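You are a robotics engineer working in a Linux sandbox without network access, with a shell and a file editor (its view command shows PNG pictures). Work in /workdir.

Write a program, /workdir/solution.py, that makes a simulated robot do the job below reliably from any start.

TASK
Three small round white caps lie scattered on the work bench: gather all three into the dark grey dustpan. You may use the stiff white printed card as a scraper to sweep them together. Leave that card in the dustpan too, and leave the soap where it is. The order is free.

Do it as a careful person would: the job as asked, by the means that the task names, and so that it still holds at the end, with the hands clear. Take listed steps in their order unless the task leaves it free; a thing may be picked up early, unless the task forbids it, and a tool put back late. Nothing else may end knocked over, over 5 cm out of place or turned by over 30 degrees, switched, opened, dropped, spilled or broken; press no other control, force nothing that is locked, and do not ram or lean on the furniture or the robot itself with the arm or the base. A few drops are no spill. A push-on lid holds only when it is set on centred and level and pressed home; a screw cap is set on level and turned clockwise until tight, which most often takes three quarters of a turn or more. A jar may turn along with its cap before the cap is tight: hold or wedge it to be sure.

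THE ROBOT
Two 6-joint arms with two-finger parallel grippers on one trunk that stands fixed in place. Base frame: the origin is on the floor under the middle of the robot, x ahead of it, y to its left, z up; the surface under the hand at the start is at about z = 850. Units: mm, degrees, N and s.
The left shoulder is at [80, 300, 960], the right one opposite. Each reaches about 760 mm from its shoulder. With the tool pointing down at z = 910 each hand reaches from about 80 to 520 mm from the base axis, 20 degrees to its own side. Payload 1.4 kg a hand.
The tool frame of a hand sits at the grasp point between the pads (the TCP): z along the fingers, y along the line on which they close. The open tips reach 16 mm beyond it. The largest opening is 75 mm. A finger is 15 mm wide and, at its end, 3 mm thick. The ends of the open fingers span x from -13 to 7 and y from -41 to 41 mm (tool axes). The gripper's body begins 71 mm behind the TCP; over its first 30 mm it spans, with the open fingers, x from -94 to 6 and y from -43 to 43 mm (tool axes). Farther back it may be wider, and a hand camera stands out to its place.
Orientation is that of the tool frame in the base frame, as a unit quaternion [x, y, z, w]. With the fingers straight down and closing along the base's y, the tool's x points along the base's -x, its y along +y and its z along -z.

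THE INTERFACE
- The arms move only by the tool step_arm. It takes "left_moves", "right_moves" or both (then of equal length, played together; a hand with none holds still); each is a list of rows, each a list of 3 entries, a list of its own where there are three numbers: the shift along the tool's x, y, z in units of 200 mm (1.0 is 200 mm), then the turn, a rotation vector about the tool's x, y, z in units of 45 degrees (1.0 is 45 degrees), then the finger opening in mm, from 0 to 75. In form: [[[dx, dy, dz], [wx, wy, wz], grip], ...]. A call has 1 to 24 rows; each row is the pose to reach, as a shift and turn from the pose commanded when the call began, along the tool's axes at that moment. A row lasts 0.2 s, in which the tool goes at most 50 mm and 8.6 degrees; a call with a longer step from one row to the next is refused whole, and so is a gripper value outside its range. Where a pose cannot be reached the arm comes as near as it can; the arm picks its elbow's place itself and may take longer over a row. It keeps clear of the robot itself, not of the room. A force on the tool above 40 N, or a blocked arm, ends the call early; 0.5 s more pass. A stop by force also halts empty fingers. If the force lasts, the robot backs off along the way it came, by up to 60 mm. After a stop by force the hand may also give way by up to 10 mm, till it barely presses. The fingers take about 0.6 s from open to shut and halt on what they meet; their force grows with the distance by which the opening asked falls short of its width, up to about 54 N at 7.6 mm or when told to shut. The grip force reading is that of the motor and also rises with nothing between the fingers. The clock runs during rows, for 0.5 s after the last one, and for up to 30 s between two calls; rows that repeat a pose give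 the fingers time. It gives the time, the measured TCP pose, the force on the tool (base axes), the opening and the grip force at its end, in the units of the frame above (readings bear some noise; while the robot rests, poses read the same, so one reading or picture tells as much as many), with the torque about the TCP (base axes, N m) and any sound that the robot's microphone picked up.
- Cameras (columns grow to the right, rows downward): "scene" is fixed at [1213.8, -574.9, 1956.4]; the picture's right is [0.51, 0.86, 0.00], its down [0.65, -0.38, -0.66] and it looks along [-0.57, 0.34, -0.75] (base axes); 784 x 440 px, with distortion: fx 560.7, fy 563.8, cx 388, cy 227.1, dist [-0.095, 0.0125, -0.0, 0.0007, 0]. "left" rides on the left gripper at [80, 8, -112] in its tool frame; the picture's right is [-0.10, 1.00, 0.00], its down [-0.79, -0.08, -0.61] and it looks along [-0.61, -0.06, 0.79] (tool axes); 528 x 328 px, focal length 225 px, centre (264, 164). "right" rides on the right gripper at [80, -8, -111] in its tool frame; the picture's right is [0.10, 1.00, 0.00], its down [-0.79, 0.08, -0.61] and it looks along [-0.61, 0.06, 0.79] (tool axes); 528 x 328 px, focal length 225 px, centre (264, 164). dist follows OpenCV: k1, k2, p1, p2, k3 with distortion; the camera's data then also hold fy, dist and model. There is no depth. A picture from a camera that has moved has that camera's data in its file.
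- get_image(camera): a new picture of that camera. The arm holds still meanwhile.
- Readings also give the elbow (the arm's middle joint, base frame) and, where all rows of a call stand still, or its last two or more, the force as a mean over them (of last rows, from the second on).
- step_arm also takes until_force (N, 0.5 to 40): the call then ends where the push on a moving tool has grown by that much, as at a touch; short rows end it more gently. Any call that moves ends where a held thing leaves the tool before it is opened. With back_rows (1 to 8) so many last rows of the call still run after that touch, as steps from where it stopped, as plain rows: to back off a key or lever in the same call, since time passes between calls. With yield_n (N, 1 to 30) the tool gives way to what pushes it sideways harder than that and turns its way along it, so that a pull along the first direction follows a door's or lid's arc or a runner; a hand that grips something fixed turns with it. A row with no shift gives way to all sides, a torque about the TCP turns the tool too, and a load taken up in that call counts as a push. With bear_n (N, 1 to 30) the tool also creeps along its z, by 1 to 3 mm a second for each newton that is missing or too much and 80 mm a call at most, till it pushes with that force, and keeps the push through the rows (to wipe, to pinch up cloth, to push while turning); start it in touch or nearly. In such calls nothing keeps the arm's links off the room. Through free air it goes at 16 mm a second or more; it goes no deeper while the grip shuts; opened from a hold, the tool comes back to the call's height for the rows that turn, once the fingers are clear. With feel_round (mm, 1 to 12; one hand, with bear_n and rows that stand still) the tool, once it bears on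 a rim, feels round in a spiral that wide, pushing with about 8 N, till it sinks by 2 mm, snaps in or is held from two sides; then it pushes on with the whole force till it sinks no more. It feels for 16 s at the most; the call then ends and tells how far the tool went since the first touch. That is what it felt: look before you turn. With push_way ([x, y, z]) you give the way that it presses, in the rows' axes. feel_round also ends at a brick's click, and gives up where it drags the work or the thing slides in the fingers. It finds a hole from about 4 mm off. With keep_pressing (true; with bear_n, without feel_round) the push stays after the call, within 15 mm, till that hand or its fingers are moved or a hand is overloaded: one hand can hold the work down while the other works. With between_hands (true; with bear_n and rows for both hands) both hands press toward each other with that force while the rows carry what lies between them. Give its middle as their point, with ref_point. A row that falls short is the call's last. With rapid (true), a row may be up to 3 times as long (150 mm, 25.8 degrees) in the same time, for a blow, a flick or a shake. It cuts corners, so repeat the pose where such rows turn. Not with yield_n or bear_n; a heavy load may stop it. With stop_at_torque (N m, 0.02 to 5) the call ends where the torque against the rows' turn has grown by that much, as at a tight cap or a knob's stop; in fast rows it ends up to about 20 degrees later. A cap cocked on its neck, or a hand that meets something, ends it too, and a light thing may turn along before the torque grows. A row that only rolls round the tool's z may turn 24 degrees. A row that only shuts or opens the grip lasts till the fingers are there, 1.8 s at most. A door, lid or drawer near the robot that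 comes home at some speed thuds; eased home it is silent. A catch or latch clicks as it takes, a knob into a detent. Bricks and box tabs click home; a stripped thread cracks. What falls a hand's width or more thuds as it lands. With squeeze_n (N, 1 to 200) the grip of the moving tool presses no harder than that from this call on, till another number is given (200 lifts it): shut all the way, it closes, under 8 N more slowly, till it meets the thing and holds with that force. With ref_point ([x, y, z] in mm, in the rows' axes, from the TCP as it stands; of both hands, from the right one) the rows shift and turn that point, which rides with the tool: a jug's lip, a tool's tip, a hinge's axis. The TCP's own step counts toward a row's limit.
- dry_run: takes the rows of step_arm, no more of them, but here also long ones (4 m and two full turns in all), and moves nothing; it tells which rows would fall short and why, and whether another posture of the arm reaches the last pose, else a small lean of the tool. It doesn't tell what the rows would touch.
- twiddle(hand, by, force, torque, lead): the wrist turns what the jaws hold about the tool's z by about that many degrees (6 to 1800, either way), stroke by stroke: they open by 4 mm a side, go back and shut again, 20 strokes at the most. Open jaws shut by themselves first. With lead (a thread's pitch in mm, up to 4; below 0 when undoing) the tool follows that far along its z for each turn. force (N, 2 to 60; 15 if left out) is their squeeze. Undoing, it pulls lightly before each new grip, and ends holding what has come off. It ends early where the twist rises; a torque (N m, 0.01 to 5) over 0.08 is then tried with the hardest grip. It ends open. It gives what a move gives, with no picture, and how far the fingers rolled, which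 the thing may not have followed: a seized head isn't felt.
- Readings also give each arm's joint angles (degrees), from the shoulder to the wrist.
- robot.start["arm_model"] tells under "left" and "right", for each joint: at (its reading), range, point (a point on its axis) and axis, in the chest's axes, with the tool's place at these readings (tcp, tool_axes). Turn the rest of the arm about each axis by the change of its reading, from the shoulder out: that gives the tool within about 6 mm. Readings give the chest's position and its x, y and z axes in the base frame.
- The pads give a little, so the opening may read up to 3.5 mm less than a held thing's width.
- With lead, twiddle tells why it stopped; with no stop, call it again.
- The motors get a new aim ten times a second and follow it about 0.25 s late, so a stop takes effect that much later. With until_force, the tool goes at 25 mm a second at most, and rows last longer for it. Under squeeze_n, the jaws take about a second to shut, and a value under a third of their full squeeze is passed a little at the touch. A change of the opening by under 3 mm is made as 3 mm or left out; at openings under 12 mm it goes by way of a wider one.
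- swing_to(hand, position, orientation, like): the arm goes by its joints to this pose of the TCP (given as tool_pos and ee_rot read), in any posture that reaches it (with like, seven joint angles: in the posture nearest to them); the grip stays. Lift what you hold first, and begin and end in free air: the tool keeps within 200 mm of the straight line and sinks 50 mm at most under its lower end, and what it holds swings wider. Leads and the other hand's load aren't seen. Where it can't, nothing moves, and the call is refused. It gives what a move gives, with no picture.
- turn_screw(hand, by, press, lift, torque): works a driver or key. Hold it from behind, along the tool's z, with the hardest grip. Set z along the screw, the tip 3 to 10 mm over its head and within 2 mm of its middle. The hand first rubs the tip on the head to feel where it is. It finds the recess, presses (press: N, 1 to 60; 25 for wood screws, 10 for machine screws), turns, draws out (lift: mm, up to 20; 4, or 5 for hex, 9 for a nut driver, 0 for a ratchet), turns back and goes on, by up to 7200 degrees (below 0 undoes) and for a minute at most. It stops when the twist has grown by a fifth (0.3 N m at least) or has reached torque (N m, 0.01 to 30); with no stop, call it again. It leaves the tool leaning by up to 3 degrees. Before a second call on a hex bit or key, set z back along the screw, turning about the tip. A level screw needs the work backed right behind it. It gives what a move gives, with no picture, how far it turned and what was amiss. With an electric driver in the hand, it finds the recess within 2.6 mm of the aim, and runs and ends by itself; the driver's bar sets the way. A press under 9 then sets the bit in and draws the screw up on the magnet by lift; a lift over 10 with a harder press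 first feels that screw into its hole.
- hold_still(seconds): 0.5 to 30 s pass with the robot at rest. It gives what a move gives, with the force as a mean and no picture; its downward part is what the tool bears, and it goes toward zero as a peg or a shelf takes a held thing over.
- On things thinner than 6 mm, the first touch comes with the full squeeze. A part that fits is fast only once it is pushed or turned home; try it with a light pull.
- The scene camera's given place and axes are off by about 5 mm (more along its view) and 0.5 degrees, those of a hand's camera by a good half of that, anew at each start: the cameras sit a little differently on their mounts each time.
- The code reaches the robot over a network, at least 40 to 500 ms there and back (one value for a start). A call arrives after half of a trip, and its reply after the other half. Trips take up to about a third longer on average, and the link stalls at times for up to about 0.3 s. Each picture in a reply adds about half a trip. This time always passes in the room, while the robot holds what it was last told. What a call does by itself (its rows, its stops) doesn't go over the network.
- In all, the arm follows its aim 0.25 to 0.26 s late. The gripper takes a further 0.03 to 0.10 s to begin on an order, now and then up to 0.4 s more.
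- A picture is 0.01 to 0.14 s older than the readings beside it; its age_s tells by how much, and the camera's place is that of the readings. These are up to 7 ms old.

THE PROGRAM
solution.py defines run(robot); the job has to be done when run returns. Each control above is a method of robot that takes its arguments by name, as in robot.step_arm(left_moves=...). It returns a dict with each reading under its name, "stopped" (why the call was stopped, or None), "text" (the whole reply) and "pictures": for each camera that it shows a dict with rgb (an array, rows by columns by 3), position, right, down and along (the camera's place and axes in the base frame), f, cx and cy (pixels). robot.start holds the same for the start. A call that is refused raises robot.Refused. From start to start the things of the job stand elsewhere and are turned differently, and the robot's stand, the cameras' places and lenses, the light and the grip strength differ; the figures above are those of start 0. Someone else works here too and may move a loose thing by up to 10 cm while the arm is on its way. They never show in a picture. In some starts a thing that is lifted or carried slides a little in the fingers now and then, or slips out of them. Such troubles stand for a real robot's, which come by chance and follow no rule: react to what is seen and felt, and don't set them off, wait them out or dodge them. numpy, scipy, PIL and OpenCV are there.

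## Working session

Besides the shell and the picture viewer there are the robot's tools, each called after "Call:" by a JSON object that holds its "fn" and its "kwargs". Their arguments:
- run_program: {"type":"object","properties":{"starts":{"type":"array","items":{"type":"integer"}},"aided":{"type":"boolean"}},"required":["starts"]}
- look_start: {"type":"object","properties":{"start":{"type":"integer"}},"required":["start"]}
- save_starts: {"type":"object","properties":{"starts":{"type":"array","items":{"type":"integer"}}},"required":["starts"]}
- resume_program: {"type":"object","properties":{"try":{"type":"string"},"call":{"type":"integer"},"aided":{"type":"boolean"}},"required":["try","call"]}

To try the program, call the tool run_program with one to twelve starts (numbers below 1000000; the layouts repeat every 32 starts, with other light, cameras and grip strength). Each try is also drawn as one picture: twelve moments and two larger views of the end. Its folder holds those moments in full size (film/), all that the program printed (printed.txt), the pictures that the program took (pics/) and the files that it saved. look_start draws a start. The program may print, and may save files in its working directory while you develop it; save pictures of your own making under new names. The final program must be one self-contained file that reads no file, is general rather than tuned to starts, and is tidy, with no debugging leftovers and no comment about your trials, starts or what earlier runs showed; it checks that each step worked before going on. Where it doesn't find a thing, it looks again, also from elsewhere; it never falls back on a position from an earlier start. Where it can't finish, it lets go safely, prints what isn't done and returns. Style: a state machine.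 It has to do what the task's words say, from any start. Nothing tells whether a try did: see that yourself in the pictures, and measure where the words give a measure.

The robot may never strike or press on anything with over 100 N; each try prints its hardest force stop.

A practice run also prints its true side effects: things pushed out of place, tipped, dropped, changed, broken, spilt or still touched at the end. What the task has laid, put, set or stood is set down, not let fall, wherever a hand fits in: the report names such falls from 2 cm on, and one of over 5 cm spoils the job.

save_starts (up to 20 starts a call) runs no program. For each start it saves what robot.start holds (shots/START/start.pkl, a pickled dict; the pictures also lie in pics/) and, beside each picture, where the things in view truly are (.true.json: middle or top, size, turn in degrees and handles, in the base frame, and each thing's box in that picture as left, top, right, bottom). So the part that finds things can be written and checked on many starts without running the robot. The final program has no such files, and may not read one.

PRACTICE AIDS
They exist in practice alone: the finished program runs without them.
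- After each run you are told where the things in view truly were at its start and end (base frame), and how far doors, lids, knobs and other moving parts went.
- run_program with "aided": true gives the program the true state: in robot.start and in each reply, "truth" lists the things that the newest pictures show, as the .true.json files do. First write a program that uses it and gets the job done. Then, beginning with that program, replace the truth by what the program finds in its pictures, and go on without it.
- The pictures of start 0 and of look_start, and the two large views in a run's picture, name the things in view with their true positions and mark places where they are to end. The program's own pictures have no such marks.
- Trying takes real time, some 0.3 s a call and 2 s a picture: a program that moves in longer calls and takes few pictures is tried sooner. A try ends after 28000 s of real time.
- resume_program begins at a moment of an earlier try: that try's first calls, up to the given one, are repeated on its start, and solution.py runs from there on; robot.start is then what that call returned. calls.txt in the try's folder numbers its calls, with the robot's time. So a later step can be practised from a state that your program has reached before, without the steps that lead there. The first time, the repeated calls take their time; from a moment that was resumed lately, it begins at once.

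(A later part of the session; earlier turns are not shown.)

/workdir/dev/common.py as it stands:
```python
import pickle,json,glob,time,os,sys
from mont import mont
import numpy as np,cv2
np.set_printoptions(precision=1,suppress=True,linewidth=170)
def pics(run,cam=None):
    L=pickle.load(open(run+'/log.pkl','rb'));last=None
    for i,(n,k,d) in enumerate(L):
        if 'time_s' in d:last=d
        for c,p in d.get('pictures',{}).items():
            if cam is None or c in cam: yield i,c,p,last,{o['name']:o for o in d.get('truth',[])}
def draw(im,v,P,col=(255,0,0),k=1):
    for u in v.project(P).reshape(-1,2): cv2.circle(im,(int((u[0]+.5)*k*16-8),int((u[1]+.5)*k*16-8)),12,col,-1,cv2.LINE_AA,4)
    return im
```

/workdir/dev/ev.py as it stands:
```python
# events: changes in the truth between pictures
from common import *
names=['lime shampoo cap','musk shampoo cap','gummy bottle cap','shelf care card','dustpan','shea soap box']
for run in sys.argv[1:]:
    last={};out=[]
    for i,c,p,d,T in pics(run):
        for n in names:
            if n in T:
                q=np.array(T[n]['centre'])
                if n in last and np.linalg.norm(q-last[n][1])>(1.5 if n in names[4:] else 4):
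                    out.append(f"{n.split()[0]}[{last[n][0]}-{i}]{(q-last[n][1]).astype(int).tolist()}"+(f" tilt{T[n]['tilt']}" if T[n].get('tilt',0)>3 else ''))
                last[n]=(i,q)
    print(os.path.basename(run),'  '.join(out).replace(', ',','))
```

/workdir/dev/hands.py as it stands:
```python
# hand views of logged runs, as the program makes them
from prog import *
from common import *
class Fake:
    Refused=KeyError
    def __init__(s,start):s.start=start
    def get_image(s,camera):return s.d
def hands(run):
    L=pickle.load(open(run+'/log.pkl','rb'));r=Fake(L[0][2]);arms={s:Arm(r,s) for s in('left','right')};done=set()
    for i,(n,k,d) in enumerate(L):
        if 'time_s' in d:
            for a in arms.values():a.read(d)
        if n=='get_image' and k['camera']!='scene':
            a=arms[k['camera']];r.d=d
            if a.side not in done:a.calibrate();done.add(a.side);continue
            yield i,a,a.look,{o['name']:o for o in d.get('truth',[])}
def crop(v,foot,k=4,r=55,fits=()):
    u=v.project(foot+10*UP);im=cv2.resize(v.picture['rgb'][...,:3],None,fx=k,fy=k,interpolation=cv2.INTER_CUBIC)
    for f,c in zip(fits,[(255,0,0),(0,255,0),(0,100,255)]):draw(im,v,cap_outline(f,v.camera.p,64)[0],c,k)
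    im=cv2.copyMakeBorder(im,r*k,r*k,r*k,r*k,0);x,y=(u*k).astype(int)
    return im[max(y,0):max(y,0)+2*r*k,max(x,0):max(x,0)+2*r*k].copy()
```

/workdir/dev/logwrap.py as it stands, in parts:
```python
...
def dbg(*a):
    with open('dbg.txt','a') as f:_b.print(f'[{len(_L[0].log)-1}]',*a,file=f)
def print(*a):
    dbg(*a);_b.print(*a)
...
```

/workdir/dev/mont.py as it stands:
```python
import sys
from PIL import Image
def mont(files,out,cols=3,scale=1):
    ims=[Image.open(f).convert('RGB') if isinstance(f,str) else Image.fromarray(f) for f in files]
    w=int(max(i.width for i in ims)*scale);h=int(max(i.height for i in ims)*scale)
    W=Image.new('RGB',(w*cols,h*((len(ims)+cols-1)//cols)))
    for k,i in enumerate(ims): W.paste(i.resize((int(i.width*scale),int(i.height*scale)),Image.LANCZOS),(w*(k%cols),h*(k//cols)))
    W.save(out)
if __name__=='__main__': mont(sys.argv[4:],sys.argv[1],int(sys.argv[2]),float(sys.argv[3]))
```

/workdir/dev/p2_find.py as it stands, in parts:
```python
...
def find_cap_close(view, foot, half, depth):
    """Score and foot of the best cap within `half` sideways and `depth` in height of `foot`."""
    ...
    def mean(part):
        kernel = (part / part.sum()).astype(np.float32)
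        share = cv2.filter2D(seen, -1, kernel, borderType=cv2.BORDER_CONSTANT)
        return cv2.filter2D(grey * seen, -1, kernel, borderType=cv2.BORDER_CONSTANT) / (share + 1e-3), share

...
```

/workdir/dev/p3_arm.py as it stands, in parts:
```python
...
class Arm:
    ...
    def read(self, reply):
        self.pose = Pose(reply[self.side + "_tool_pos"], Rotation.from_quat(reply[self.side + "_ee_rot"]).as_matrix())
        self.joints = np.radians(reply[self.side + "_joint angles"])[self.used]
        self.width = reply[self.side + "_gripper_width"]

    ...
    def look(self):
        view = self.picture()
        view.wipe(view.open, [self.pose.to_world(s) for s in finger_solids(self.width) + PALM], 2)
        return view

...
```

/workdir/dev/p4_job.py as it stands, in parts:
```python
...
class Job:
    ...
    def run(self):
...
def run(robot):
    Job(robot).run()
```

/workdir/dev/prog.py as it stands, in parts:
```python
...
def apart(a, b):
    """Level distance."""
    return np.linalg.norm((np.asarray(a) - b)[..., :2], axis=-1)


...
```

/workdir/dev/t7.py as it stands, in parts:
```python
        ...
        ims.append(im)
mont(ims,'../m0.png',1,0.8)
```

Call:
{"fn": "run_program", "kwargs": {"starts": [21,29,100000,100001,100002,100003,100004,100005,100006,100007,100008,100009], "aided": true}}

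```text
start 21: the program ran to its end; ended at 242 s after 136 calls; force stops 0; side effects: none; picture: runs/013_start21/film.png
truly, at the start (base frame, mm): lime shampoo cap middle [360.0, 70.0, 860.0], turned 90.0 degrees; dustpan middle [405.0, -298.0, 882.0], turned 90.0 degrees; gummy bottle cap middle [510.0, 220.0, 860.0], turned 90.0 degrees; musk shampoo cap middle [380.0, 190.0, 860.0], turned 90.0 degrees; shelf care card middle [500.0, 80.0, 914.0], turned 90.0 degrees; shea soap box middle [500.0, 80.0, 882.0], turned 90.0 degrees; dusty rose soap pack middle [680.0, 295.0, 879.0], turned 90.0 degrees; self-inking stamp middle [620.0, -420.0, 894.0], turned -90.0 degrees; stamp's sprung foot middle [620.0, -420.0, 869.0], slid to -0.0 (shut 0.0, open 12.0); dusty lemon soap pack middle [690.0, 180.0, 878.0], turned 90.0 degrees; sticky herbal soap pack middle [680.0, -80.0, 878.0], turned 90.0 degrees; dusty aqua soap pack middle [670.0, 50.0, 878.0], turned 90.0 degrees; wad of shrink film middle [800.0, 353.0, 855.0], its own corners [[783.0, 341.0, 850.0], [818.0, 384.0, 858.0], [827.0, 362.0, 859.0], [775.0, 322.0, 852.0]], 24% lying open; scan key middle [800.0, -320.0, 879.0], slid to -0.0 (shut 0.0, open 2.0)
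truly, at the end (base frame, mm): lime shampoo cap middle [364.0, -239.0, 864.0], turned 49.0 degrees; dustpan middle [405.0, -297.0, 882.0], turned 90.0 degrees; gummy bottle cap middle [457.0, -229.0, 864.0], turned -26.0 degrees; musk shampoo cap middle [388.0, -287.0, 863.0], turned 117.0 degrees; shelf care card middle [462.0, -248.0, 854.0], turned 91.0 degrees
truly, parts that move: stamp's sprung foot slides from 0 (shut) to 12 (open) mm: -0 at the start, -0 to -0 on the way, -0 at the end; scan key slides from 0 (shut) to 2 (open) mm: -0 at the start, -0 to -0 on the way, -0 at the end; top pedestal drawer slides from 0 (shut) to 455 (open) mm: 0 at the start, 0 to 0 on the way, 0 at the end; kitchen scale tare button slides from 0 (shut) to 2 (open) mm: -0 at the start, -0 to -0 on the way, -0 at the end
Done: the three caps and the card lie in the dustpan.

start 29: the program ran to its end; ended at 234 s after 132 calls; force stops 0; side effects: none; picture: runs/013_start29/film.png
truly, at the start (base frame, mm): lime shampoo cap middle [460.0, 20.0, 860.0], turned 90.0 degrees; dustpan middle [517.0, -254.0, 882.0], turned 85.0 degrees; gummy bottle cap middle [610.0, 170.0, 860.0], turned 90.0 degrees; musk shampoo cap middle [480.0, 140.0, 860.0], turned 90.0 degrees; shelf care card middle [600.0, 30.0, 914.0], turned 90.0 degrees; shea soap box middle [600.0, 30.0, 882.0], turned 90.0 degrees; dusty rose soap pack middle [780.0, 245.0, 879.0], turned 90.0 degrees; dusty lemon soap pack middle [790.0, 130.0, 878.0], turned 90.0 degrees; self-inking stamp middle [720.0, -470.0, 894.0], turned -90.0 degrees; stamp's sprung foot middle [720.0, -470.0, 869.0], slid to -0.0 (shut 0.0, open 12.0)
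truly, at the end (base frame, mm): lime shampoo cap middle [472.0, -189.0, 864.0], turned 64.0 degrees; dustpan middle [516.0, -250.0, 882.0], turned 84.0 degrees; gummy bottle cap middle [583.0, -204.0, 864.0], turned 85.0 degrees; musk shampoo cap middle [425.0, -166.0, 864.0], turned 38.0 degrees; shelf care card middle [566.0, -215.0, 854.0], turned 85.0 degrees
truly, parts that move: stamp's sprung foot slides from 0 (shut) to 12 (open) mm: -0 at the start, -0 to -0 on the way, -0 at the end; scan key slides from 0 (shut) to 2 (open) mm: -0 at the start, -0 to -0 on the way, -0 at the end; kitchen scale tare button slides from 0 (shut) to 2 (open) mm: -0 at the start, -0 to -0 on the way, -0 at the end
Done: the three caps and the card lie in the dustpan.

start 100000: the program ran to its end; ended at 182 s after 123 calls; force stops 0; side effects: none; picture: runs/013_start100000/film.png
truly, at the start (base frame, mm): lime shampoo cap middle [410.0, 20.0, 860.0], turned 90.0 degrees; dustpan middle [474.0, -362.0, 882.0], turned 80.0 degrees; gummy bottle cap middle [560.0, 170.0, 860.0], turned 90.0 degrees; musk shampoo cap middle [430.0, 140.0, 860.0], turned 90.0 degrees; shelf care card middle [550.0, 30.0, 914.0], turned 90.0 degrees; shea soap box middle [550.0, 30.0, 882.0], turned 90.0 degrees; self-inking stamp middle [670.0, -470.0, 894.0], turned -90.0 degrees; stamp's sprung foot middle [670.0, -470.0, 869.0], slid to -0.0 (shut 0.0, open 12.0); dusty rose soap pack middle [730.0, 245.0, 879.0], turned 90.0 degrees; sticky herbal soap pack middle [730.0, -130.0, 878.0], turned 90.0 degrees; dusty lemon soap pack middle [740.0, 130.0, 878.0], turned 90.0 degrees; dusty aqua soap pack middle [720.0, 0.0, 878.0], turned 90.0 degrees
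truly, at the end (base frame, mm): lime shampoo cap middle [449.0, -292.0, 864.0], turned 45.0 degrees; dustpan middle [474.0, -360.0, 882.0], turned 80.0 degrees; gummy bottle cap middle [401.0, -302.0, 864.0], turned 65.0 degrees; musk shampoo cap middle [467.0, -341.0, 864.0], turned -37.0 degrees; shelf care card middle [537.0, -325.0, 854.0], turned 77.0 degrees
truly, parts that move: stamp's sprung foot slides from 0 (shut) to 12 (open) mm: -0 at the start, -0 to -0 on the way, -0 at the end; scan key slides from 0 (shut) to 2 (open) mm: -0 at the start, -0 to -0 on the way, -0 at the end; kitchen scale tare button slides from 0 (shut) to 2 (open) mm: -0 at the start, -0 to -0 on the way, -0 at the end; spray bottle trigger turns from 0 (shut) to 20 (open) degrees: -0 at the start, -0 to -0 on the way, -0 at the end
Done: the three caps and the card lie in the dustpan.

start 100001: the program ran to its end; ended at 242 s after 153 calls; force stops 0; side effects: none; picture: runs/013_start100001/film.png
truly, at the start (base frame, mm): lime shampoo cap middle [410.0, 70.0, 860.0], turned 90.0 degrees; dustpan middle [482.0, -209.0, 882.0], turned -80.0 degrees; gummy bottle cap middle [560.0, 220.0, 860.0], turned 90.0 degrees; musk shampoo cap middle [430.0, 190.0, 860.0], turned 90.0 degrees; shelf care card middle [550.0, 80.0, 914.0], turned 90.0 degrees; shea soap box middle [550.0, 80.0, 882.0], turned 90.0 degrees; self-inking stamp middle [670.0, -420.0, 894.0], turned -90.0 degrees; stamp's sprung foot middle [670.0, -420.0, 869.0], slid to -0.0 (shut 0.0, open 12.0); dusty rose soap pack middle [730.0, 295.0, 879.0], turned 90.0 degrees; dusty lemon soap pack middle [740.0, 180.0, 878.0], turned 90.0 degrees; sticky herbal soap pack middle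 [730.0, -80.0, 878.0], turned 90.0 degrees; dusty aqua soap pack middle [720.0, 50.0, 878.0], turned 90.0 degrees
truly, at the end (base frame, mm): lime shampoo cap middle [435.0, -268.0, 864.0], turned 48.0 degrees; dustpan middle [482.0, -208.0, 882.0], turned -80.0 degrees; gummy bottle cap middle [445.0, -207.0, 863.0], turned -73.0 degrees; musk shampoo cap middle [483.0, -280.0, 864.0], turned 98.0 degrees; shelf care card middle [554.0, -246.0, 854.0], turned 98.0 degrees
truly, parts that move: stamp's sprung foot slides from 0 (shut) to 12 (open) mm: -0 at the start, -0 to -0 on the way, -0 at the end; scan key slides from 0 (shut) to 2 (open) mm: -0 at the start, -0 to -0 on the way, -0 at the end; kitchen scale tare button slides from 0 (shut) to 2 (open) mm: -0 at the start, -0 to -0 on the way, -0 at the end; print key slides from 0 (shut) to 2 (open) mm: -0 at the start, -0 to -0 on the way, -0 at the end; top pedestal drawer slides from 0 (shut) to 455 (open) mm: 0 at the start, 0 to 0 on the way, 0 at the end; spray bottle trigger turns from 0 (shut) to 20 (open) degrees: -0 at the start, -0 to -0 on the way, -0 at the end
take_cap: the cap is not between the fingers
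Done: the three caps and the card lie in the dustpan.

start 100002: the program ran to its end; ended at 181 s after 125 calls; force stops 0; side effects: none; picture: runs/013_start100002/film.png
truly, at the start (base frame, mm): lime shampoo cap middle [410.0, 70.0, 860.0], turned 90.0 degrees; dustpan middle [486.0, -182.0, 882.0], turned 82.0 degrees; gummy bottle cap middle [560.0, 220.0, 860.0], turned 90.0 degrees; musk shampoo cap middle [430.0, 190.0, 860.0], turned 90.0 degrees; shelf care card middle [550.0, 80.0, 914.0], turned 90.0 degrees; shea soap box middle [550.0, 80.0, 882.0], turned 90.0 degrees; self-inking stamp middle [670.0, -420.0, 894.0], turned -90.0 degrees; stamp's sprung foot middle [670.0, -420.0, 869.0], slid to -0.0 (shut 0.0, open 12.0); dusty rose soap pack middle [730.0, 295.0, 879.0], turned 90.0 degrees; dusty lemon soap pack middle [740.0, 180.0, 878.0], turned 90.0 degrees; sticky herbal soap pack middle [730.0, -80.0, 878.0], turned 90.0 degrees; dusty aqua soap pack middle [720.0, 50.0, 878.0], turned 90.0 degrees
truly, at the end (base frame, mm): lime shampoo cap middle [448.0, -127.0, 864.0], turned 69.0 degrees; dustpan middle [486.0, -182.0, 882.0], turned 82.0 degrees; gummy bottle cap middle [565.0, -137.0, 864.0], turned 22.0 degrees; musk shampoo cap middle [499.0, -117.0, 864.0], turned 32.0 degrees; shelf care card middle [552.0, -146.0, 854.0], turned 83.0 degrees
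truly, parts that move: stamp's sprung foot slides from 0 (shut) to 12 (open) mm: -0 at the start, -0 to -0 on the way, -0 at the end; scan key slides from 0 (shut) to 2 (open) mm: -0 at the start, -0 to -0 on the way, -0 at the end; kitchen scale tare button slides from 0 (shut) to 2 (open) mm: -0 at the start, -0 to -0 on the way, -0 at the end
Done: the three caps and the card lie in the dustpan.

start 100003: the program ran to its end; ended at 213 s after 127 calls; force stops 0; side effects: none; picture: runs/013_start100003/film.png
truly, at the start (base frame, mm): lime shampoo cap middle [410.0, 70.0, 860.0], turned 90.0 degrees; dustpan middle [481.0, -204.0, 882.0], turned 77.0 degrees; gummy bottle cap middle [560.0, 220.0, 860.0], turned 90.0 degrees; musk shampoo cap middle [430.0, 190.0, 860.0], turned 90.0 degrees; shelf care card middle [550.0, 80.0, 914.0], turned 90.0 degrees; shea soap box middle [550.0, 80.0, 882.0], turned 90.0 degrees; dusty rose soap pack middle [730.0, 295.0, 879.0], turned 90.0 degrees; dusty lemon soap pack middle [740.0, 180.0, 878.0], turned 90.0 degrees; self-inking stamp middle [670.0, -420.0, 894.0], turned -90.0 degrees; stamp's sprung foot middle [670.0, -420.0, 869.0], slid to -0.0 (shut 0.0, open 12.0); dusty aqua soap pack middle [720.0, 50.0, 878.0], turned 90.0 degrees
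truly, at the end (base frame, mm): lime shampoo cap middle [440.0, -138.0, 864.0], turned 67.0 degrees; dustpan middle [481.0, -204.0, 882.0], turned 77.0 degrees; gummy bottle cap middle [471.0, -171.0, 864.0], turned -31.0 degrees; musk shampoo cap middle [486.0, -113.0, 864.0], turned 50.0 degrees; shelf care card middle [543.0, -179.0, 854.0], turned 78.0 degrees
truly, parts that move: stamp's sprung foot slides from 0 (shut) to 12 (open) mm: -0 at the start, -0 to -0 on the way, -0 at the end; scan key slides from 0 (shut) to 2 (open) mm: -0 at the start, -0 to -0 on the way, -0 at the end; kitchen scale tare button slides from 0 (shut) to 2 (open) mm: -0 at the start, -0 to -0 on the way, -0 at the end
Done: the three caps and the card lie in the dustpan.

start 100004: the program ran to its end; ended at 231 s after 155 calls; force stops 0; side effects: none; picture: runs/013_start100004/film.png
truly, at the start (base frame, mm): lime shampoo cap middle [360.0, 20.0, 860.0], turned 90.0 degrees; dustpan middle [424.0, -285.0, 882.0], turned 77.0 degrees; gummy bottle cap middle [510.0, 170.0, 860.0], turned 90.0 degrees; musk shampoo cap middle [380.0, 140.0, 860.0], turned 90.0 degrees; shelf care card middle [500.0, 30.0, 914.0], turned 90.0 degrees; shea soap box middle [500.0, 30.0, 882.0], turned 90.0 degrees; dusty rose soap pack middle [680.0, 245.0, 879.0], turned 90.0 degrees; sticky herbal soap pack middle [680.0, -130.0, 878.0], turned 90.0 degrees; self-inking stamp middle [620.0, -470.0, 894.0], turned -90.0 degrees; stamp's sprung foot middle [620.0, -470.0, 869.0], slid to -0.0 (shut 0.0, open 12.0); dusty lemon soap pack middle [690.0, 130.0, 878.0], turned 90.0 degrees; dusty aqua soap pack middle [670.0, 0.0, 878.0], turned 90.0 degrees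; wad of shrink film middle [800.0, 303.0, 855.0], its own corners [[783.0, 291.0, 850.0], [818.0, 334.0, 858.0], [827.0, 312.0, 859.0], [775.0, 272.0, 852.0]], 24% lying open
truly, at the end (base frame, mm): lime shampoo cap middle [394.0, -223.0, 864.0], turned 55.0 degrees; dustpan middle [423.0, -283.0, 882.0], turned 77.0 degrees; gummy bottle cap middle [429.0, -199.0, 864.0], turned 52.0 degrees; musk shampoo cap middle [420.0, -262.0, 864.0], turned -73.0 degrees; shelf care card middle [493.0, -253.0, 854.0], turned 74.0 degrees
truly, parts that move: stamp's sprung foot slides from 0 (shut) to 12 (open) mm: -0 at the start, -0 to -0 on the way, -0 at the end; scan key slides from 0 (shut) to 2 (open) mm: -0 at the start, -0 to -0 on the way, -0 at the end; print key slides from 0 (shut) to 2 (open) mm: -0 at the start, -0 to -0 on the way, -0 at the end; kitchen scale tare button slides from 0 (shut) to 2 (open) mm: -0 at the start, -0 to -0 on the way, -0 at the end; spray bottle trigger turns from 0 (shut) to 20 (open) degrees: -0 at the start, -0 to -0 on the way, -0 at the end
Not done: the card was not seen in the dustpan.

start 100005: the program ran to its end; ended at 179 s after 121 calls; force stops 0; side effects: none; picture: runs/013_start100005/film.png
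truly, at the start (base frame, mm): lime shampoo cap middle [360.0, 20.0, 860.0], turned 90.0 degrees; dustpan middle [449.0, -227.0, 882.0], turned -90.0 degrees; gummy bottle cap middle [510.0, 170.0, 860.0], turned 90.0 degrees; musk shampoo cap middle [380.0, 140.0, 860.0], turned 90.0 degrees; shelf care card middle [500.0, 30.0, 914.0], turned 90.0 degrees; self-inking stamp middle [620.0, -470.0, 894.0], turned -90.0 degrees; stamp's sprung foot middle [620.0, -470.0, 869.0], slid to -0.0 (shut 0.0, open 12.0); shea soap box middle [500.0, 30.0, 882.0], turned 90.0 degrees; dusty rose soap pack middle [680.0, 245.0, 879.0], turned 90.0 degrees; sticky herbal soap pack middle [680.0, -130.0, 878.0], turned 90.0 degrees; dusty lemon soap pack middle [690.0, 130.0, 878.0], turned 90.0 degrees; dusty aqua soap pack middle [670.0, 0.0, 878.0], turned 90.0 degrees; scan key middle [800.0, -370.0, 879.0], slid to -0.0 (shut 0.0, open 2.0)
truly, at the end (base frame, mm): lime shampoo cap middle [384.0, -281.0, 864.0], turned 46.0 degrees; dustpan middle [449.0, -227.0, 882.0], turned -90.0 degrees; gummy bottle cap middle [411.0, -234.0, 863.0], turned 100.0 degrees; musk shampoo cap middle [433.0, -296.0, 864.0], turned 36.0 degrees; shelf care card middle [503.0, -274.0, 854.0], turned 90.0 degrees
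truly, parts that move: stamp's sprung foot slides from 0 (shut) to 12 (open) mm: -0 at the start, -0 to -0 on the way, -0 at the end; scan key slides from 0 (shut) to 2 (open) mm: -0 at the start, -0 to -0 on the way, -0 at the end; kitchen scale tare button slides from 0 (shut) to 2 (open) mm: -0 at the start, -0 to -0 on the way, -0 at the end; print key slides from 0 (shut) to 2 (open) mm: -0 at the start, -0 to -0 on the way, -0 at the end
Done: the three caps and the card lie in the dustpan.

start 100006: the program ran to its end; ended at 256 s after 172 calls; force stops 0; side effects: none; picture: runs/013_start100006/film.png
truly, at the start (base frame, mm): lime shampoo cap middle [460.0, 70.0, 860.0], turned 90.0 degrees; dustpan middle [503.0, -374.0, 882.0], turned 78.0 degrees; gummy bottle cap middle [610.0, 220.0, 860.0], turned 90.0 degrees; musk shampoo cap middle [480.0, 190.0, 860.0], turned 90.0 degrees; shelf care card middle [600.0, 80.0, 914.0], turned 90.0 degrees; shea soap box middle [600.0, 80.0, 882.0], turned 90.0 degrees; dusty rose soap pack middle [780.0, 295.0, 879.0], turned 90.0 degrees; dusty lemon soap pack middle [790.0, 180.0, 878.0], turned 90.0 degrees; self-inking stamp middle [720.0, -420.0, 894.0], turned -90.0 degrees; stamp's sprung foot middle [720.0, -420.0, 869.0], slid to -0.0 (shut 0.0, open 12.0); dusty aqua soap pack middle [770.0, 50.0, 878.0], turned 90.0 degrees
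truly, at the end (base frame, mm): lime shampoo cap middle [477.0, -310.0, 864.0], turned 45.0 degrees; dustpan middle [504.0, -374.0, 882.0], turned 78.0 degrees; gummy bottle cap middle [583.0, -331.0, 864.0], turned 26.0 degrees; musk shampoo cap middle [526.0, -334.0, 864.0], turned 4.0 degrees; shelf care card middle [582.0, -344.0, 854.0], turned 78.0 degrees
truly, parts that move: stamp's sprung foot slides from 0 (shut) to 12 (open) mm: -0 at the start, -0 to -0 on the way, -0 at the end; scan key slides from 0 (shut) to 2 (open) mm: -0 at the start, -0 to -0 on the way, -0 at the end; kitchen scale tare button slides from 0 (shut) to 2 (open) mm: -0 at the start, -0 to -0 on the way, -0 at the end; top pedestal drawer slides from 0 (shut) to 455 (open) mm: 0 at the start, 0 to 0 on the way, 0 at the end; print key slides from 0 (shut) to 2 (open) mm: -0 at the start, -0 to -0 on the way, -0 at the end
Done: the three caps and the card lie in the dustpan.

start 100007: the program ran to its end; ended at 216 s after 133 calls; force stops 0; side effects: none; picture: runs/013_start100007/film.png
truly, at the start (base frame, mm): lime shampoo cap middle [410.0, 20.0, 860.0], turned 90.0 degrees; dustpan middle [454.0, -257.0, 882.0], turned 89.0 degrees; gummy bottle cap middle [560.0, 170.0, 860.0], turned 90.0 degrees; musk shampoo cap middle [430.0, 140.0, 860.0], turned 90.0 degrees; shelf care card middle [550.0, 30.0, 914.0], turned 90.0 degrees; shea soap box middle [550.0, 30.0, 882.0], turned 90.0 degrees; self-inking stamp middle [670.0, -470.0, 894.0], turned -90.0 degrees; stamp's sprung foot middle [670.0, -470.0, 869.0], slid to -0.0 (shut 0.0, open 12.0); dusty rose soap pack middle [730.0, 245.0, 879.0], turned 90.0 degrees; sticky herbal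 soap pack middle [730.0, -130.0, 878.0], turned 90.0 degrees; dusty lemon soap pack middle [740.0, 130.0, 878.0], turned 90.0 degrees; dusty aqua soap pack middle [720.0, 0.0, 878.0], turned 90.0 degrees
truly, at the end (base frame, mm): lime shampoo cap middle [423.0, -201.0, 864.0], turned 62.0 degrees; dustpan middle [455.0, -259.0, 882.0], turned 90.0 degrees; gummy bottle cap middle [511.0, -205.0, 864.0], turned 37.0 degrees; musk shampoo cap middle [373.0, -217.0, 864.0], turned 42.0 degrees; shelf care card middle [507.0, -221.0, 854.0], turned 90.0 degrees
truly, parts that move: stamp's sprung foot slides from 0 (shut) to 12 (open) mm: -0 at the start, -0 to -0 on the way, -0 at the end; scan key slides from 0 (shut) to 2 (open) mm: -0 at the start, -0 to -0 on the way, -0 at the end; kitchen scale tare button slides from 0 (shut) to 2 (open) mm: -0 at the start, -0 to -0 on the way, -0 at the end
Done: the three caps and the card lie in the dustpan.

start 100008: the program ran to its end; ended at 198 s after 131 calls; force stops 0; side effects: none; picture: runs/013_start100008/film.png
truly, at the start (base frame, mm): lime shampoo cap middle [460.0, 170.0, 860.0], turned 90.0 degrees; dustpan middle [508.0, -281.0, 882.0], turned 73.0 degrees; gummy bottle cap middle [610.0, 320.0, 860.0], turned 90.0 degrees; musk shampoo cap middle [480.0, 290.0, 860.0], turned 90.0 degrees; shelf care card middle [600.0, 180.0, 914.0], turned 90.0 degrees; shea soap box middle [600.0, 180.0, 882.0], turned 90.0 degrees; dusty lemon soap pack middle [790.0, 280.0, 878.0], turned 90.0 degrees; dusty rose soap pack middle [780.0, 395.0, 879.0], turned 90.0 degrees; dusty aqua soap pack middle [770.0, 150.0, 878.0], turned 90.0 degrees; self-inking stamp middle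 [720.0, -320.0, 894.0], turned -90.0 degrees; stamp's sprung foot middle [720.0, -320.0, 869.0], slid to -0.0 (shut 0.0, open 12.0)
truly, at the end (base frame, mm): lime shampoo cap middle [582.0, -272.0, 864.0], turned 0.0 degrees; dustpan middle [504.0, -284.0, 882.0], turned 72.0 degrees; gummy bottle cap middle [540.0, -222.0, 864.0], turned -28.0 degrees; musk shampoo cap middle [479.0, -222.0, 864.0], turned 34.0 degrees; shelf care card middle [545.0, -598.0, 850.0], turned 155.0 degrees
truly, parts that move: stamp's sprung foot slides from 0 (shut) to 12 (open) mm: -0 at the start, -0 to -0 on the way, -0 at the end; label printer lid turns from 0 (shut) to 105 (open) degrees: -0 at the start, -0 to -0 on the way, -0 at the end; scan key slides from 0 (shut) to 2 (open) mm: -0 at the start, -0 to -0 on the way, -0 at the end; top pedestal drawer slides from 0 (shut) to 455 (open) mm: 0 at the start, 0 to 0 on the way, 0 at the end
take_card: the card has stayed on the soap
Not done: the card was not seen in the dustpan.

start 100009: the program ran to its end; ended at 179 s after 109 calls; force stops 0; side effects: none; picture: runs/013_start100009/film.png
truly, at the start (base frame, mm): lime shampoo cap middle [360.0, 20.0, 860.0], turned 90.0 degrees; dustpan middle [431.0, -234.0, 882.0], turned -95.0 degrees; gummy bottle cap middle [510.0, 170.0, 860.0], turned 90.0 degrees; musk shampoo cap middle [380.0, 140.0, 860.0], turned 90.0 degrees; shelf care card middle [500.0, 30.0, 914.0], turned 90.0 degrees; self-inking stamp middle [620.0, -470.0, 894.0], turned -90.0 degrees; stamp's sprung foot middle [620.0, -470.0, 869.0], slid to -0.0 (shut 0.0, open 12.0); shea soap box middle [500.0, 30.0, 882.0], turned 90.0 degrees; dusty rose soap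 pack middle [680.0, 245.0, 879.0], turned 90.0 degrees; sticky herbal soap pack middle [680.0, -130.0, 878.0], turned 90.0 degrees; dusty lemon soap pack middle [690.0, 130.0, 878.0], turned 90.0 degrees; dusty aqua soap pack middle [670.0, 0.0, 878.0], turned 90.0 degrees; scan key middle [800.0, -370.0, 879.0], slid to -0.0 (shut 0.0, open 2.0)
truly, at the end (base frame, mm): lime shampoo cap middle [395.0, -260.0, 864.0], turned 52.0 degrees; dustpan middle [431.0, -234.0, 882.0], turned -95.0 degrees; gummy bottle cap middle [467.0, -264.0, 864.0], turned 22.0 degrees; musk shampoo cap middle [375.0, -314.0, 864.0], turned 99.0 degrees; shelf care card middle [485.0, -284.0, 854.0], turned 83.0 degrees
truly, parts that move: stamp's sprung foot slides from 0 (shut) to 12 (open) mm: -0 at the start, -0 to -0 on the way, -0 at the end; scan key slides from 0 (shut) to 2 (open) mm: -0 at the start, -0 to -0 on the way, -0 at the end
Done: the three caps and the card lie in the dustpan.
```

```bash
cd /workdir/dev; python3 ev.py ../runs/013*; for s in 100008; do echo == $s; head -22 ../runs/013_start$s/dbg.txt | cut -c1-170; done; echo; grep -B8 -A3 "not between" ../runs/013_start100001/dbg.txt | cut -c1-170; echo; grep "card " ../runs/013_start100004/dbg.txt | cut -c1-170; grep -c "STATE search" ../runs/013*/dbg.txt; grep follow ../runs/013*/dbg.txt
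```

```text
013_start100000 shelf[21-24][0,-2,27] tilt10  shelf[25-28][-13,-351,6] tilt45  shelf[28-35][0,-3,-94]  lime[46-49][38,-315,30]  lime[49-54][3,1,-26]  musk[66-69][34,-481,85] tilt4  musk[69-74][4,-1,-81]  gummy[92-100][-143,-167,0]  gummy[112-115][-16,-306,55]  gummy[115-120][1,0,-51]
013_start100001 shelf[15-18][1,0,24] tilt10  shelf[19-22][13,-325,16] tilt50  shelf[22-29][-10,-1,-100]  lime[38-41][23,-338,92]  lime[41-46][1,0,-88]  musk[62-70][-4,-170,0]  musk[84-87][57,-297,91]  musk[87-92][3,0,-87]  gummy[108-114][-7,-5,0]  gummy[121-129][-132,-192,0]  gummy[141-145][23,-231,89]  gummy[145-150][3,-1,-86]
013_start100002 shelf[15-18][0,-1,24] tilt10  shelf[19-22][12,-225,9] tilt41  shelf[22-29][-10,-2,-93]  lime[36-38][-3,4,1]  lime[38-41][38,-203,30]  lime[41-46][3,2,-27]  musk[56-64][-15,-116,0]  musk[74-76][-3,3,0]  musk[76-79][86,-193,51]  musk[79-84][1,-1,-47]  gummy[94-102][-139,-142,0]  gummy[112-114][-5,5,0]  gummy[114-117][148,-222,59]  gummy[117-122][1,2,-55]
013_start100003 shelf[15-18][0,-1,25] tilt10  shelf[19-22][-9,-255,8] tilt45  shelf[22-29][2,-3,-93]  lime[40-43][28,-207,27]  lime[43-48][0,1,-23]  musk[58-66][-7,-133,0]  musk[78-81][61,-169,51]  musk[81-86][0,1,-47]  gummy[96-104][-138,-161,0]  gummy[116-119][43,-226,54]  gummy[119-124][4,-3,-50]
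013_start100004 shelf[15-18][0,-2,27] tilt10  shelf[19-22][-4,-287,8] tilt43  shelf[22-29][-2,4,-95]  lime[38-41][35,-245,31]  lime[41-46][-1,1,-27]  musk[58-62][37,-402,60]  musk[62-67][1,-2,-56]  gummy[80-88][-147,-125,0]  gummy[100-103][66,-247,53]  gummy[103-108][2,1,-49]  dustpan[103-108][-1,2,0]
013_start100005 shelf[15-18][0,-1,31] tilt10  shelf[19-22][11,-303,13] tilt49  shelf[22-29][-8,0,-104]  lime[38-41][23,-300,96]  lime[41-46][0,0,-92]  musk[58-61][50,-436,96]  musk[61-66][3,0,-92]  gummy[80-88][-142,-121,0]  gummy[103-106][39,-282,93]  gummy[106-111][3,0,-90]
013_start100006 shelf[15-18][0,-1,19] tilt10  shelf[19-22][-27,-422,16] tilt46  shelf[22-29][8,2,-95]  lime[45-47][3,-3,1]  lime[47-50][9,-376,32]  lime[50-55][5,-1,-29]  musk[73-81][-2,-199,0]  musk[100-103][47,-321,58]  musk[103-108][0,0,-54]  gummy[134-142][-133,-224,0]  gummy[155-157][3,-4,0]  gummy[157-160][107,-320,37]  gummy[160-165][-4,-3,-33]
013_start100007 shelf[15-18][1,1,25] tilt10  shelf[19-22][-42,-240,13] tilt37  shelf[22-29][-3,-8,-99]  lime[38-41][12,-217,33]  lime[41-46][-1,0,-29]  musk[56-64][-20,-143,0]  musk[76-78][3,-3,0]  musk[78-81][-40,-210,54]  musk[81-86][-1,-1,-50]  gummy[98-106][-155,-172,0]  gummy[118-121][100,-199,34]  gummy[121-126][4,-2,-30]
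013_start100008 shelf[15-18][0,-1,15] tilt10  shelf[18-22][-428,-688,25] tilt89  dustpan[18-22][-4,-2,0]  shelf[25-29][374,-90,-104]  lime[40-43][121,-438,37]  lime[43-48][1,-3,-33]  musk[58-66][-13,-293,0]  musk[78-81][9,-220,32]  musk[81-86][4,0,-28]  gummy[99-107][-142,-318,0]  gummy[119-122][73,-224,58]  gummy[122-127][0,-2,-54]
013_start100009 shelf[15-18][-1,-2,27] tilt10  shelf[19-22][-7,-313,12] tilt51  shelf[22-29][-6,1,-99]  lime[36-38][-4,3,0]  lime[38-41][38,-282,95] tilt4  lime[41-46][1,-1,-91]  musk[58-61][-9,-455,98]  musk[61-66][4,-1,-94]  gummy[78-86][-142,-128,0]  gummy[98-101][97,-308,100]  gummy[101-106][3,1,-96]
013_start21 shelf[15-18][0,-1,20] tilt10  shelf[19-22][-39,-328,18] tilt38  shelf[22-29][2,-5,-98]  lime[40-43][4,-310,34]  lime[43-48][2,0,-30]  musk[58-66][-13,-142,0]  musk[80-83][22,-334,54] tilt4  musk[83-88][-2,-1,-51]  gummy[101-109][-139,-166,0]  gummy[123-125][-4,2,0]  gummy[125-128][88,-287,33]  gummy[128-133][2,2,-29]  shelf[128-133][-1,6,0]
013_start29 shelf[15-18][0,-1,25] tilt10  shelf[19-22][-37,-246,5] tilt45  shelf[22-29][3,-1,-90]  lime[40-43][11,-213,27]  lime[43-48][2,0,-23]  musk[58-66][-18,-126,0]  musk[80-83][-38,-182,51]  musk[83-88][1,2,-47]  dustpan[83-88][-1,4,0]  gummy[101-109][-149,-156,0]  gummy[121-124][124,-217,37]  gummy[124-129][-2,0,-33]
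== 100008
[0] STATE prepare
[3] mount [ 3.3  0.1 -4.9]
[6] mount [-0.4  0.7  2.6]
[6] STATE look_round
[7] pan 0.84 [ 533.8 -241.4  850. ] 73.45062898207458
[7] card 0.93 [611.8 183.  914. ] 90.02497274912446
[7] caps [(0.76, [492.0, 292.0]), (0.76, [470.0, 175.0]), (0.56, [622.0, 325.0]), (0.38, [710.0, -298.0]), (0.38, [678.0, -602.0]), (0.37, [380.0, -182.0]), (0.33, [648.0
[7] STATE decide
[7] STATE take_card
[7] how (3, 15, 6, 90)
[10] sight 0.95 [603.2 176.  910.2] [ 0.7  1.4 -0.4] err [ -7.9 -27.2  90.8]
[12] sight 0.90 [605.4 178.9 909.2] [ 0.7  1.  -0.5] err [-2.6 -5.4 49.6]
[15] sight 0.88 [605.6 179.5 910.5] [0.7 1.1 0.1] err [-2.   3.4  0.9]
[18] left behind 0.71
[18] take_card: the card has stayed on the soap
[18] STATE recover
[18] STATE look_round
[22] pan 0.81 [ 530.6 -243.7  850. ] 71.57388563482884
[22] card 0.22 [696.1 211.2 914. ] 136.33101073432715
[22] caps [(0.76, [492.0, 295.0]), (0.75, [470.0, 175.0]), (0.56, [622.0, 325.0]), (0.38, [678.0, -602.0]), (0.38, [650.0, -210.0]), (0.34, [710.0, -298.0]), (0.34, [255.
[22] STATE decide
[22] STATE search

[95] plan left [inf nan nan] [ 5.1 -9.8 20. ]
[98] sight 0.77 [580.7 212.1 847. ] err [-15.8   4.7 101.5]
[100] sight 0.75 [577.7 212.1 840.8] err [ 4.8  1.5 45.8]
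[102] sight 0.60 [573.7 213.4 843.7] err [6.8 1.1 7.1]
[104] sight 0.65 [576.5 214.2 843.8] err [3.3 2.3 7.5]
[106] sight 0.63 [575.  215.4 843.8] err [4.6 2.6 6.7]
[108] sight 0.62 [575.8 215.8 843.8] err [4.  2.6 6.8]
[109] width 26.8
[109] take_cap: the cap is not between the fingers
[109] STATE recover
[111] STATE look_round
[114] pan 0.74 [ 486.4 -251.2  850. ] -81.74255103544265

[7] card 0.93 [490.   39.2 914.1] 90.64657286216028
[29] card 0.74 [ 481.  -247.5  852.1] 74.04084060779527
[49] card 0.73 [ 481.  -247.4  852.1] 73.98262988522667
[70] card 0.73 [ 481.  -247.5  852.1] 73.93913823275228
[91] card 0.75 [ 481.  -247.5  852.1] 74.09245562978407
[111] card 0.27 [ 479.2 -243.9  852. ] 87.09112842522421
[114] card 0.14 [ 480.9 -199.9  852. ] 132.48788542429378
[117] card 0.43 [ 487.2 -204.   852. ] 169.34837016879433
[120] card 0.33 [ 504.5 -222.6  852. ] 93.44530734641617
[123] card 0.18 [464.8 -83.  914. ] 0.014558780477092838
[127] card 0.14 [542.4 148.7 852. ] 77.33099038726641
[130] card 0.16 [518.9 173.3 914. ] 91.83471185221296
[132] card 0.26 [ 479.8 -242.7  852. ] 87.75302943645578
[135] card 0.41 [ 468.1 -231.8  852.1] 78.13034231888824
[138] card 0.15 [ 477.6 -230.5  852. ] 41.99153232780919
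[141] card 0.24 [ 499.1 -244.5  852. ] 91.07782571132202
[144] card 0.26 [ 503.4 -230.3  852. ] 97.60049468627291
[147] card 0.22 [570.3  94.6 852. ] 137.58620809803523
[151] card 0.16 [543.9 153.5 852. ] 78.9264489534695
[154] card 0.12 [519. 174. 914.] 91.92430522716013
[155] Not done: the card was not seen in the dustpan.
../runs/013_start100000/dbg.txt:0
../runs/013_start100001/dbg.txt:0
../runs/013_start100002/dbg.txt:0
../runs/013_start100003/dbg.txt:0
../runs/013_start100004/dbg.txt:16
../runs/013_start100005/dbg.txt:4
../runs/013_start100006/dbg.txt:12
../runs/013_start100007/dbg.txt:1
../runs/013_start100008/dbg.txt:3
../runs/013_start100009/dbg.txt:0
../runs/013_start21/dbg.txt:1
../runs/013_start29/dbg.txt:1
```

```bash
cd /workdir/dev; python3 - <<'E'
from common import *
ims=[]
def get(run,idx,crop=None):
    for i,c,p,d,T in pics('../runs/'+run):
        if i in idx:
            im=np.ascontiguousarray(p['rgb'][...,:3]).copy()
            if c=='scene':im=cv2.resize(im[crop[1]:crop[1]+164,crop[0]:crop[0]+264],None,fx=2,fy=2,interpolation=cv2.INTER_CUBIC)
            cv2.putText(im,run[-6:]+' '+str(i),(5,22),0,.7,(255,255,0),2);ims.append(im)
get('013_start100008',(15,18));get('013_start100001',(100,102,108))
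get('013_start100004',(111,117,120,135),(170,170))
mont(ims,'../m0.png',3,1)
E
```

```text
(no output)
```

View /workdir/m0.png

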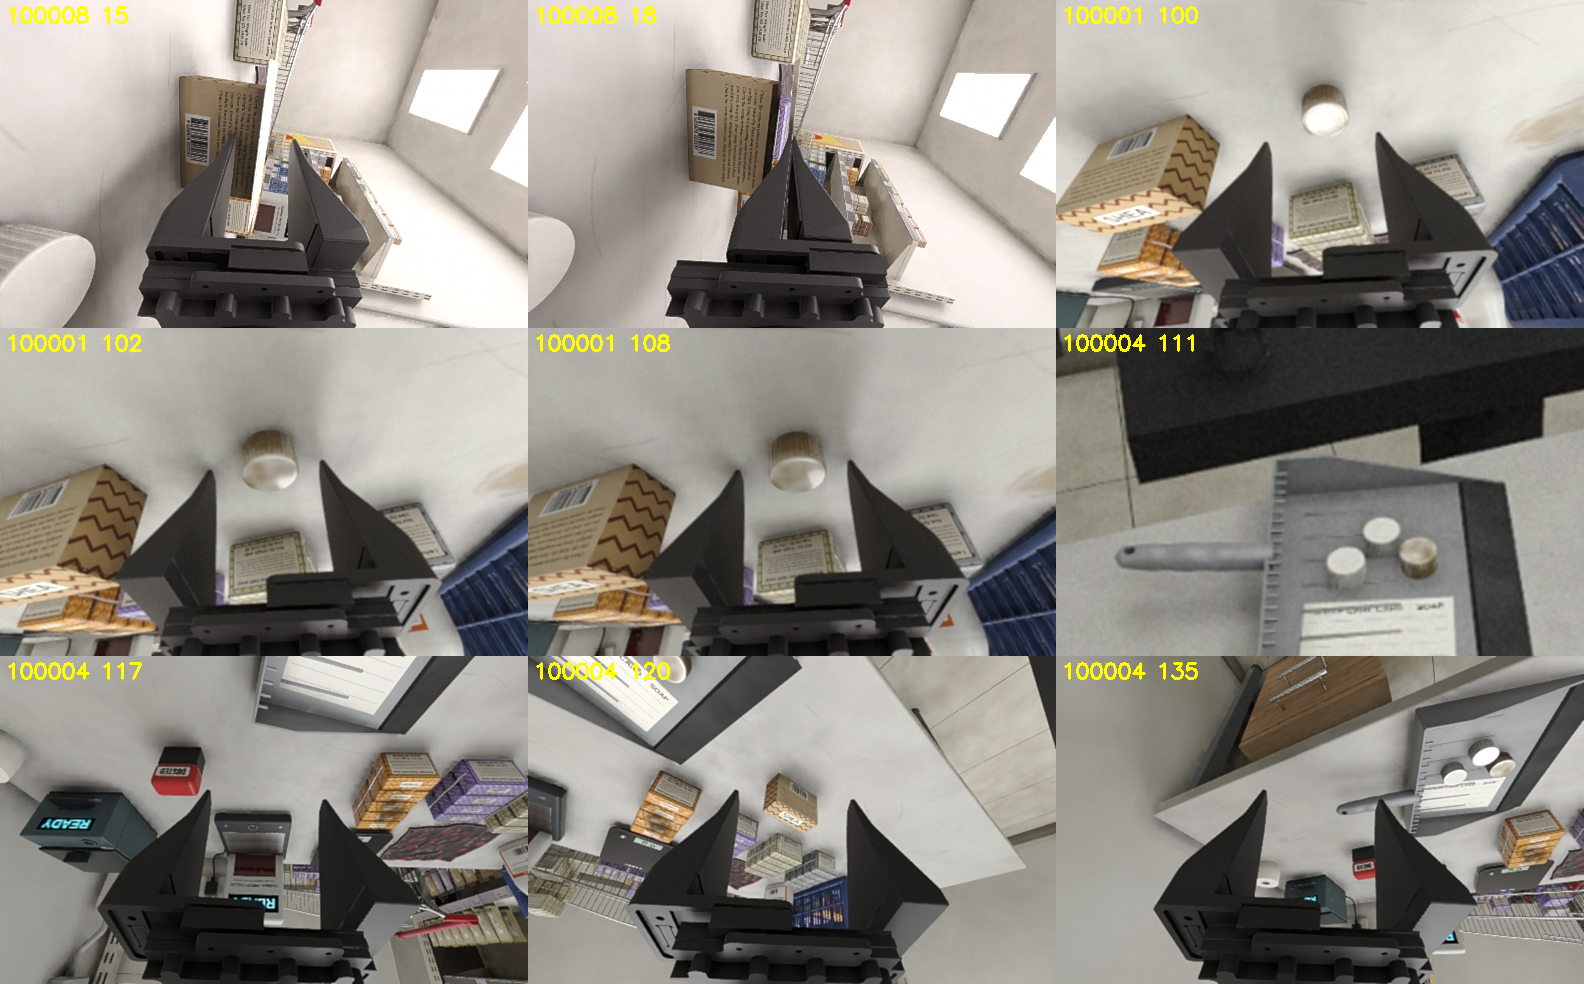

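```bash
cd /workdir/dev; cat > t10.py <<'E'
from hands import *
import re
rows=[]
for run in sorted(glob.glob('../runs/01[23]*')):
    txt=open(run+'/dbg.txt').read().split('STATE ')
    H={i:(a.side,look(),a.pose,T) for i,a,look,T in hands(run)}
    for blk in txt:
        if not blk.startswith('take_cap'):continue
        S=re.findall(r'\[(\d+)\] sight ([\d.]+) \[(.*?)\]',blk)
        zs=[];ax=[]
        for i,s,p in S[:3]:
            p=np.array(p.split(),float);side,v,pose,T=H[int(i)]
            sc,f=find_cap_close(v,p,8,13);zs.append(f[2])
        name=min((n for n in T if 'cap' in n),key=lambda n:apart(T[n]['centre'],p))
        rows.append((name[:4]=='gumm',*zs,len(S)))
        if len(S)>3:print(run[8:],name[:5],side,np.array(zs),len(S))
R=np.array(rows)
for g in (0,1):
    r=R[R[:,0]==g]
    for a,b in((1,2),(2,3),(1,3)):
        d=r[:,b]-r[:,a];print('gummy' if g else 'white',a,b,len(d),'mean %.1f sd %.1f'%(d.mean(),d.std()),np.percentile(d,[0,5,95,100]))
E
time python3 t10.py
```

```text
012_start20 gummy left [853.7 851.3 852.3] 4
012_start21 gummy right [854.8 854.  856.4] 4
012_start22 musk  right [845.2 848.3 841.4] 6
012_start23 gummy left [843.9 852.4 852. ] 4
012_start25 gummy left [842.3 843.2 845. ] 4
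012_start28 lime  right [841.7 843.  845.8] 4
012_start30 lime  right [854.9 854.5 852.4] 4
012_start30 gummy right [850.  849.1 852.3] 4
012_start31 gummy right [847.9 846.3 850.7] 5
013_start100000 lime  right [853.9 853.8 852.3] 4
013_start100000 gummy left [832.7 838.6 840.2] 4
013_start100001 musk  right [848.4 849.6 849.9] 4
013_start100001 gummy left [847.  840.8 851.8] 6
013_start100003 lime  right [852.  852.  851.9] 4
013_start100006 lime  right [855.8 854.2 855.3] 4
013_start100007 musk  right [848.2 849.5 846.9] 4
013_start100007 gummy left [838.6 838.4 840.3] 4
013_start100008 lime  right [847.3 848.9 849.9] 4
013_start100009 gummy left [850.2 852.4 851.6] 4
013_start21 lime  right [856.7 856.5 855.8] 4
013_start21 musk  right [851.1 852.8 855. ] 4
013_start21 gummy right [854.6 849.5 855.8] 5
013_start29 lime  right [852.  852.4 851.4] 4
013_start29 musk  right [852.7 852.6 851.1] 4Traceback (most recent call last):
  File "/workdir/dev/t10.py", line 17, in <module>
    R=np.array(rows)
ValueError: setting an array element with a sequence. The requested array has an inhomogeneous shape after 1 dimensions. The detected shape was (118,) + inhomogeneous part.

real	0m58.113s
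user	0m56.345s
sys	0m0.557s
```

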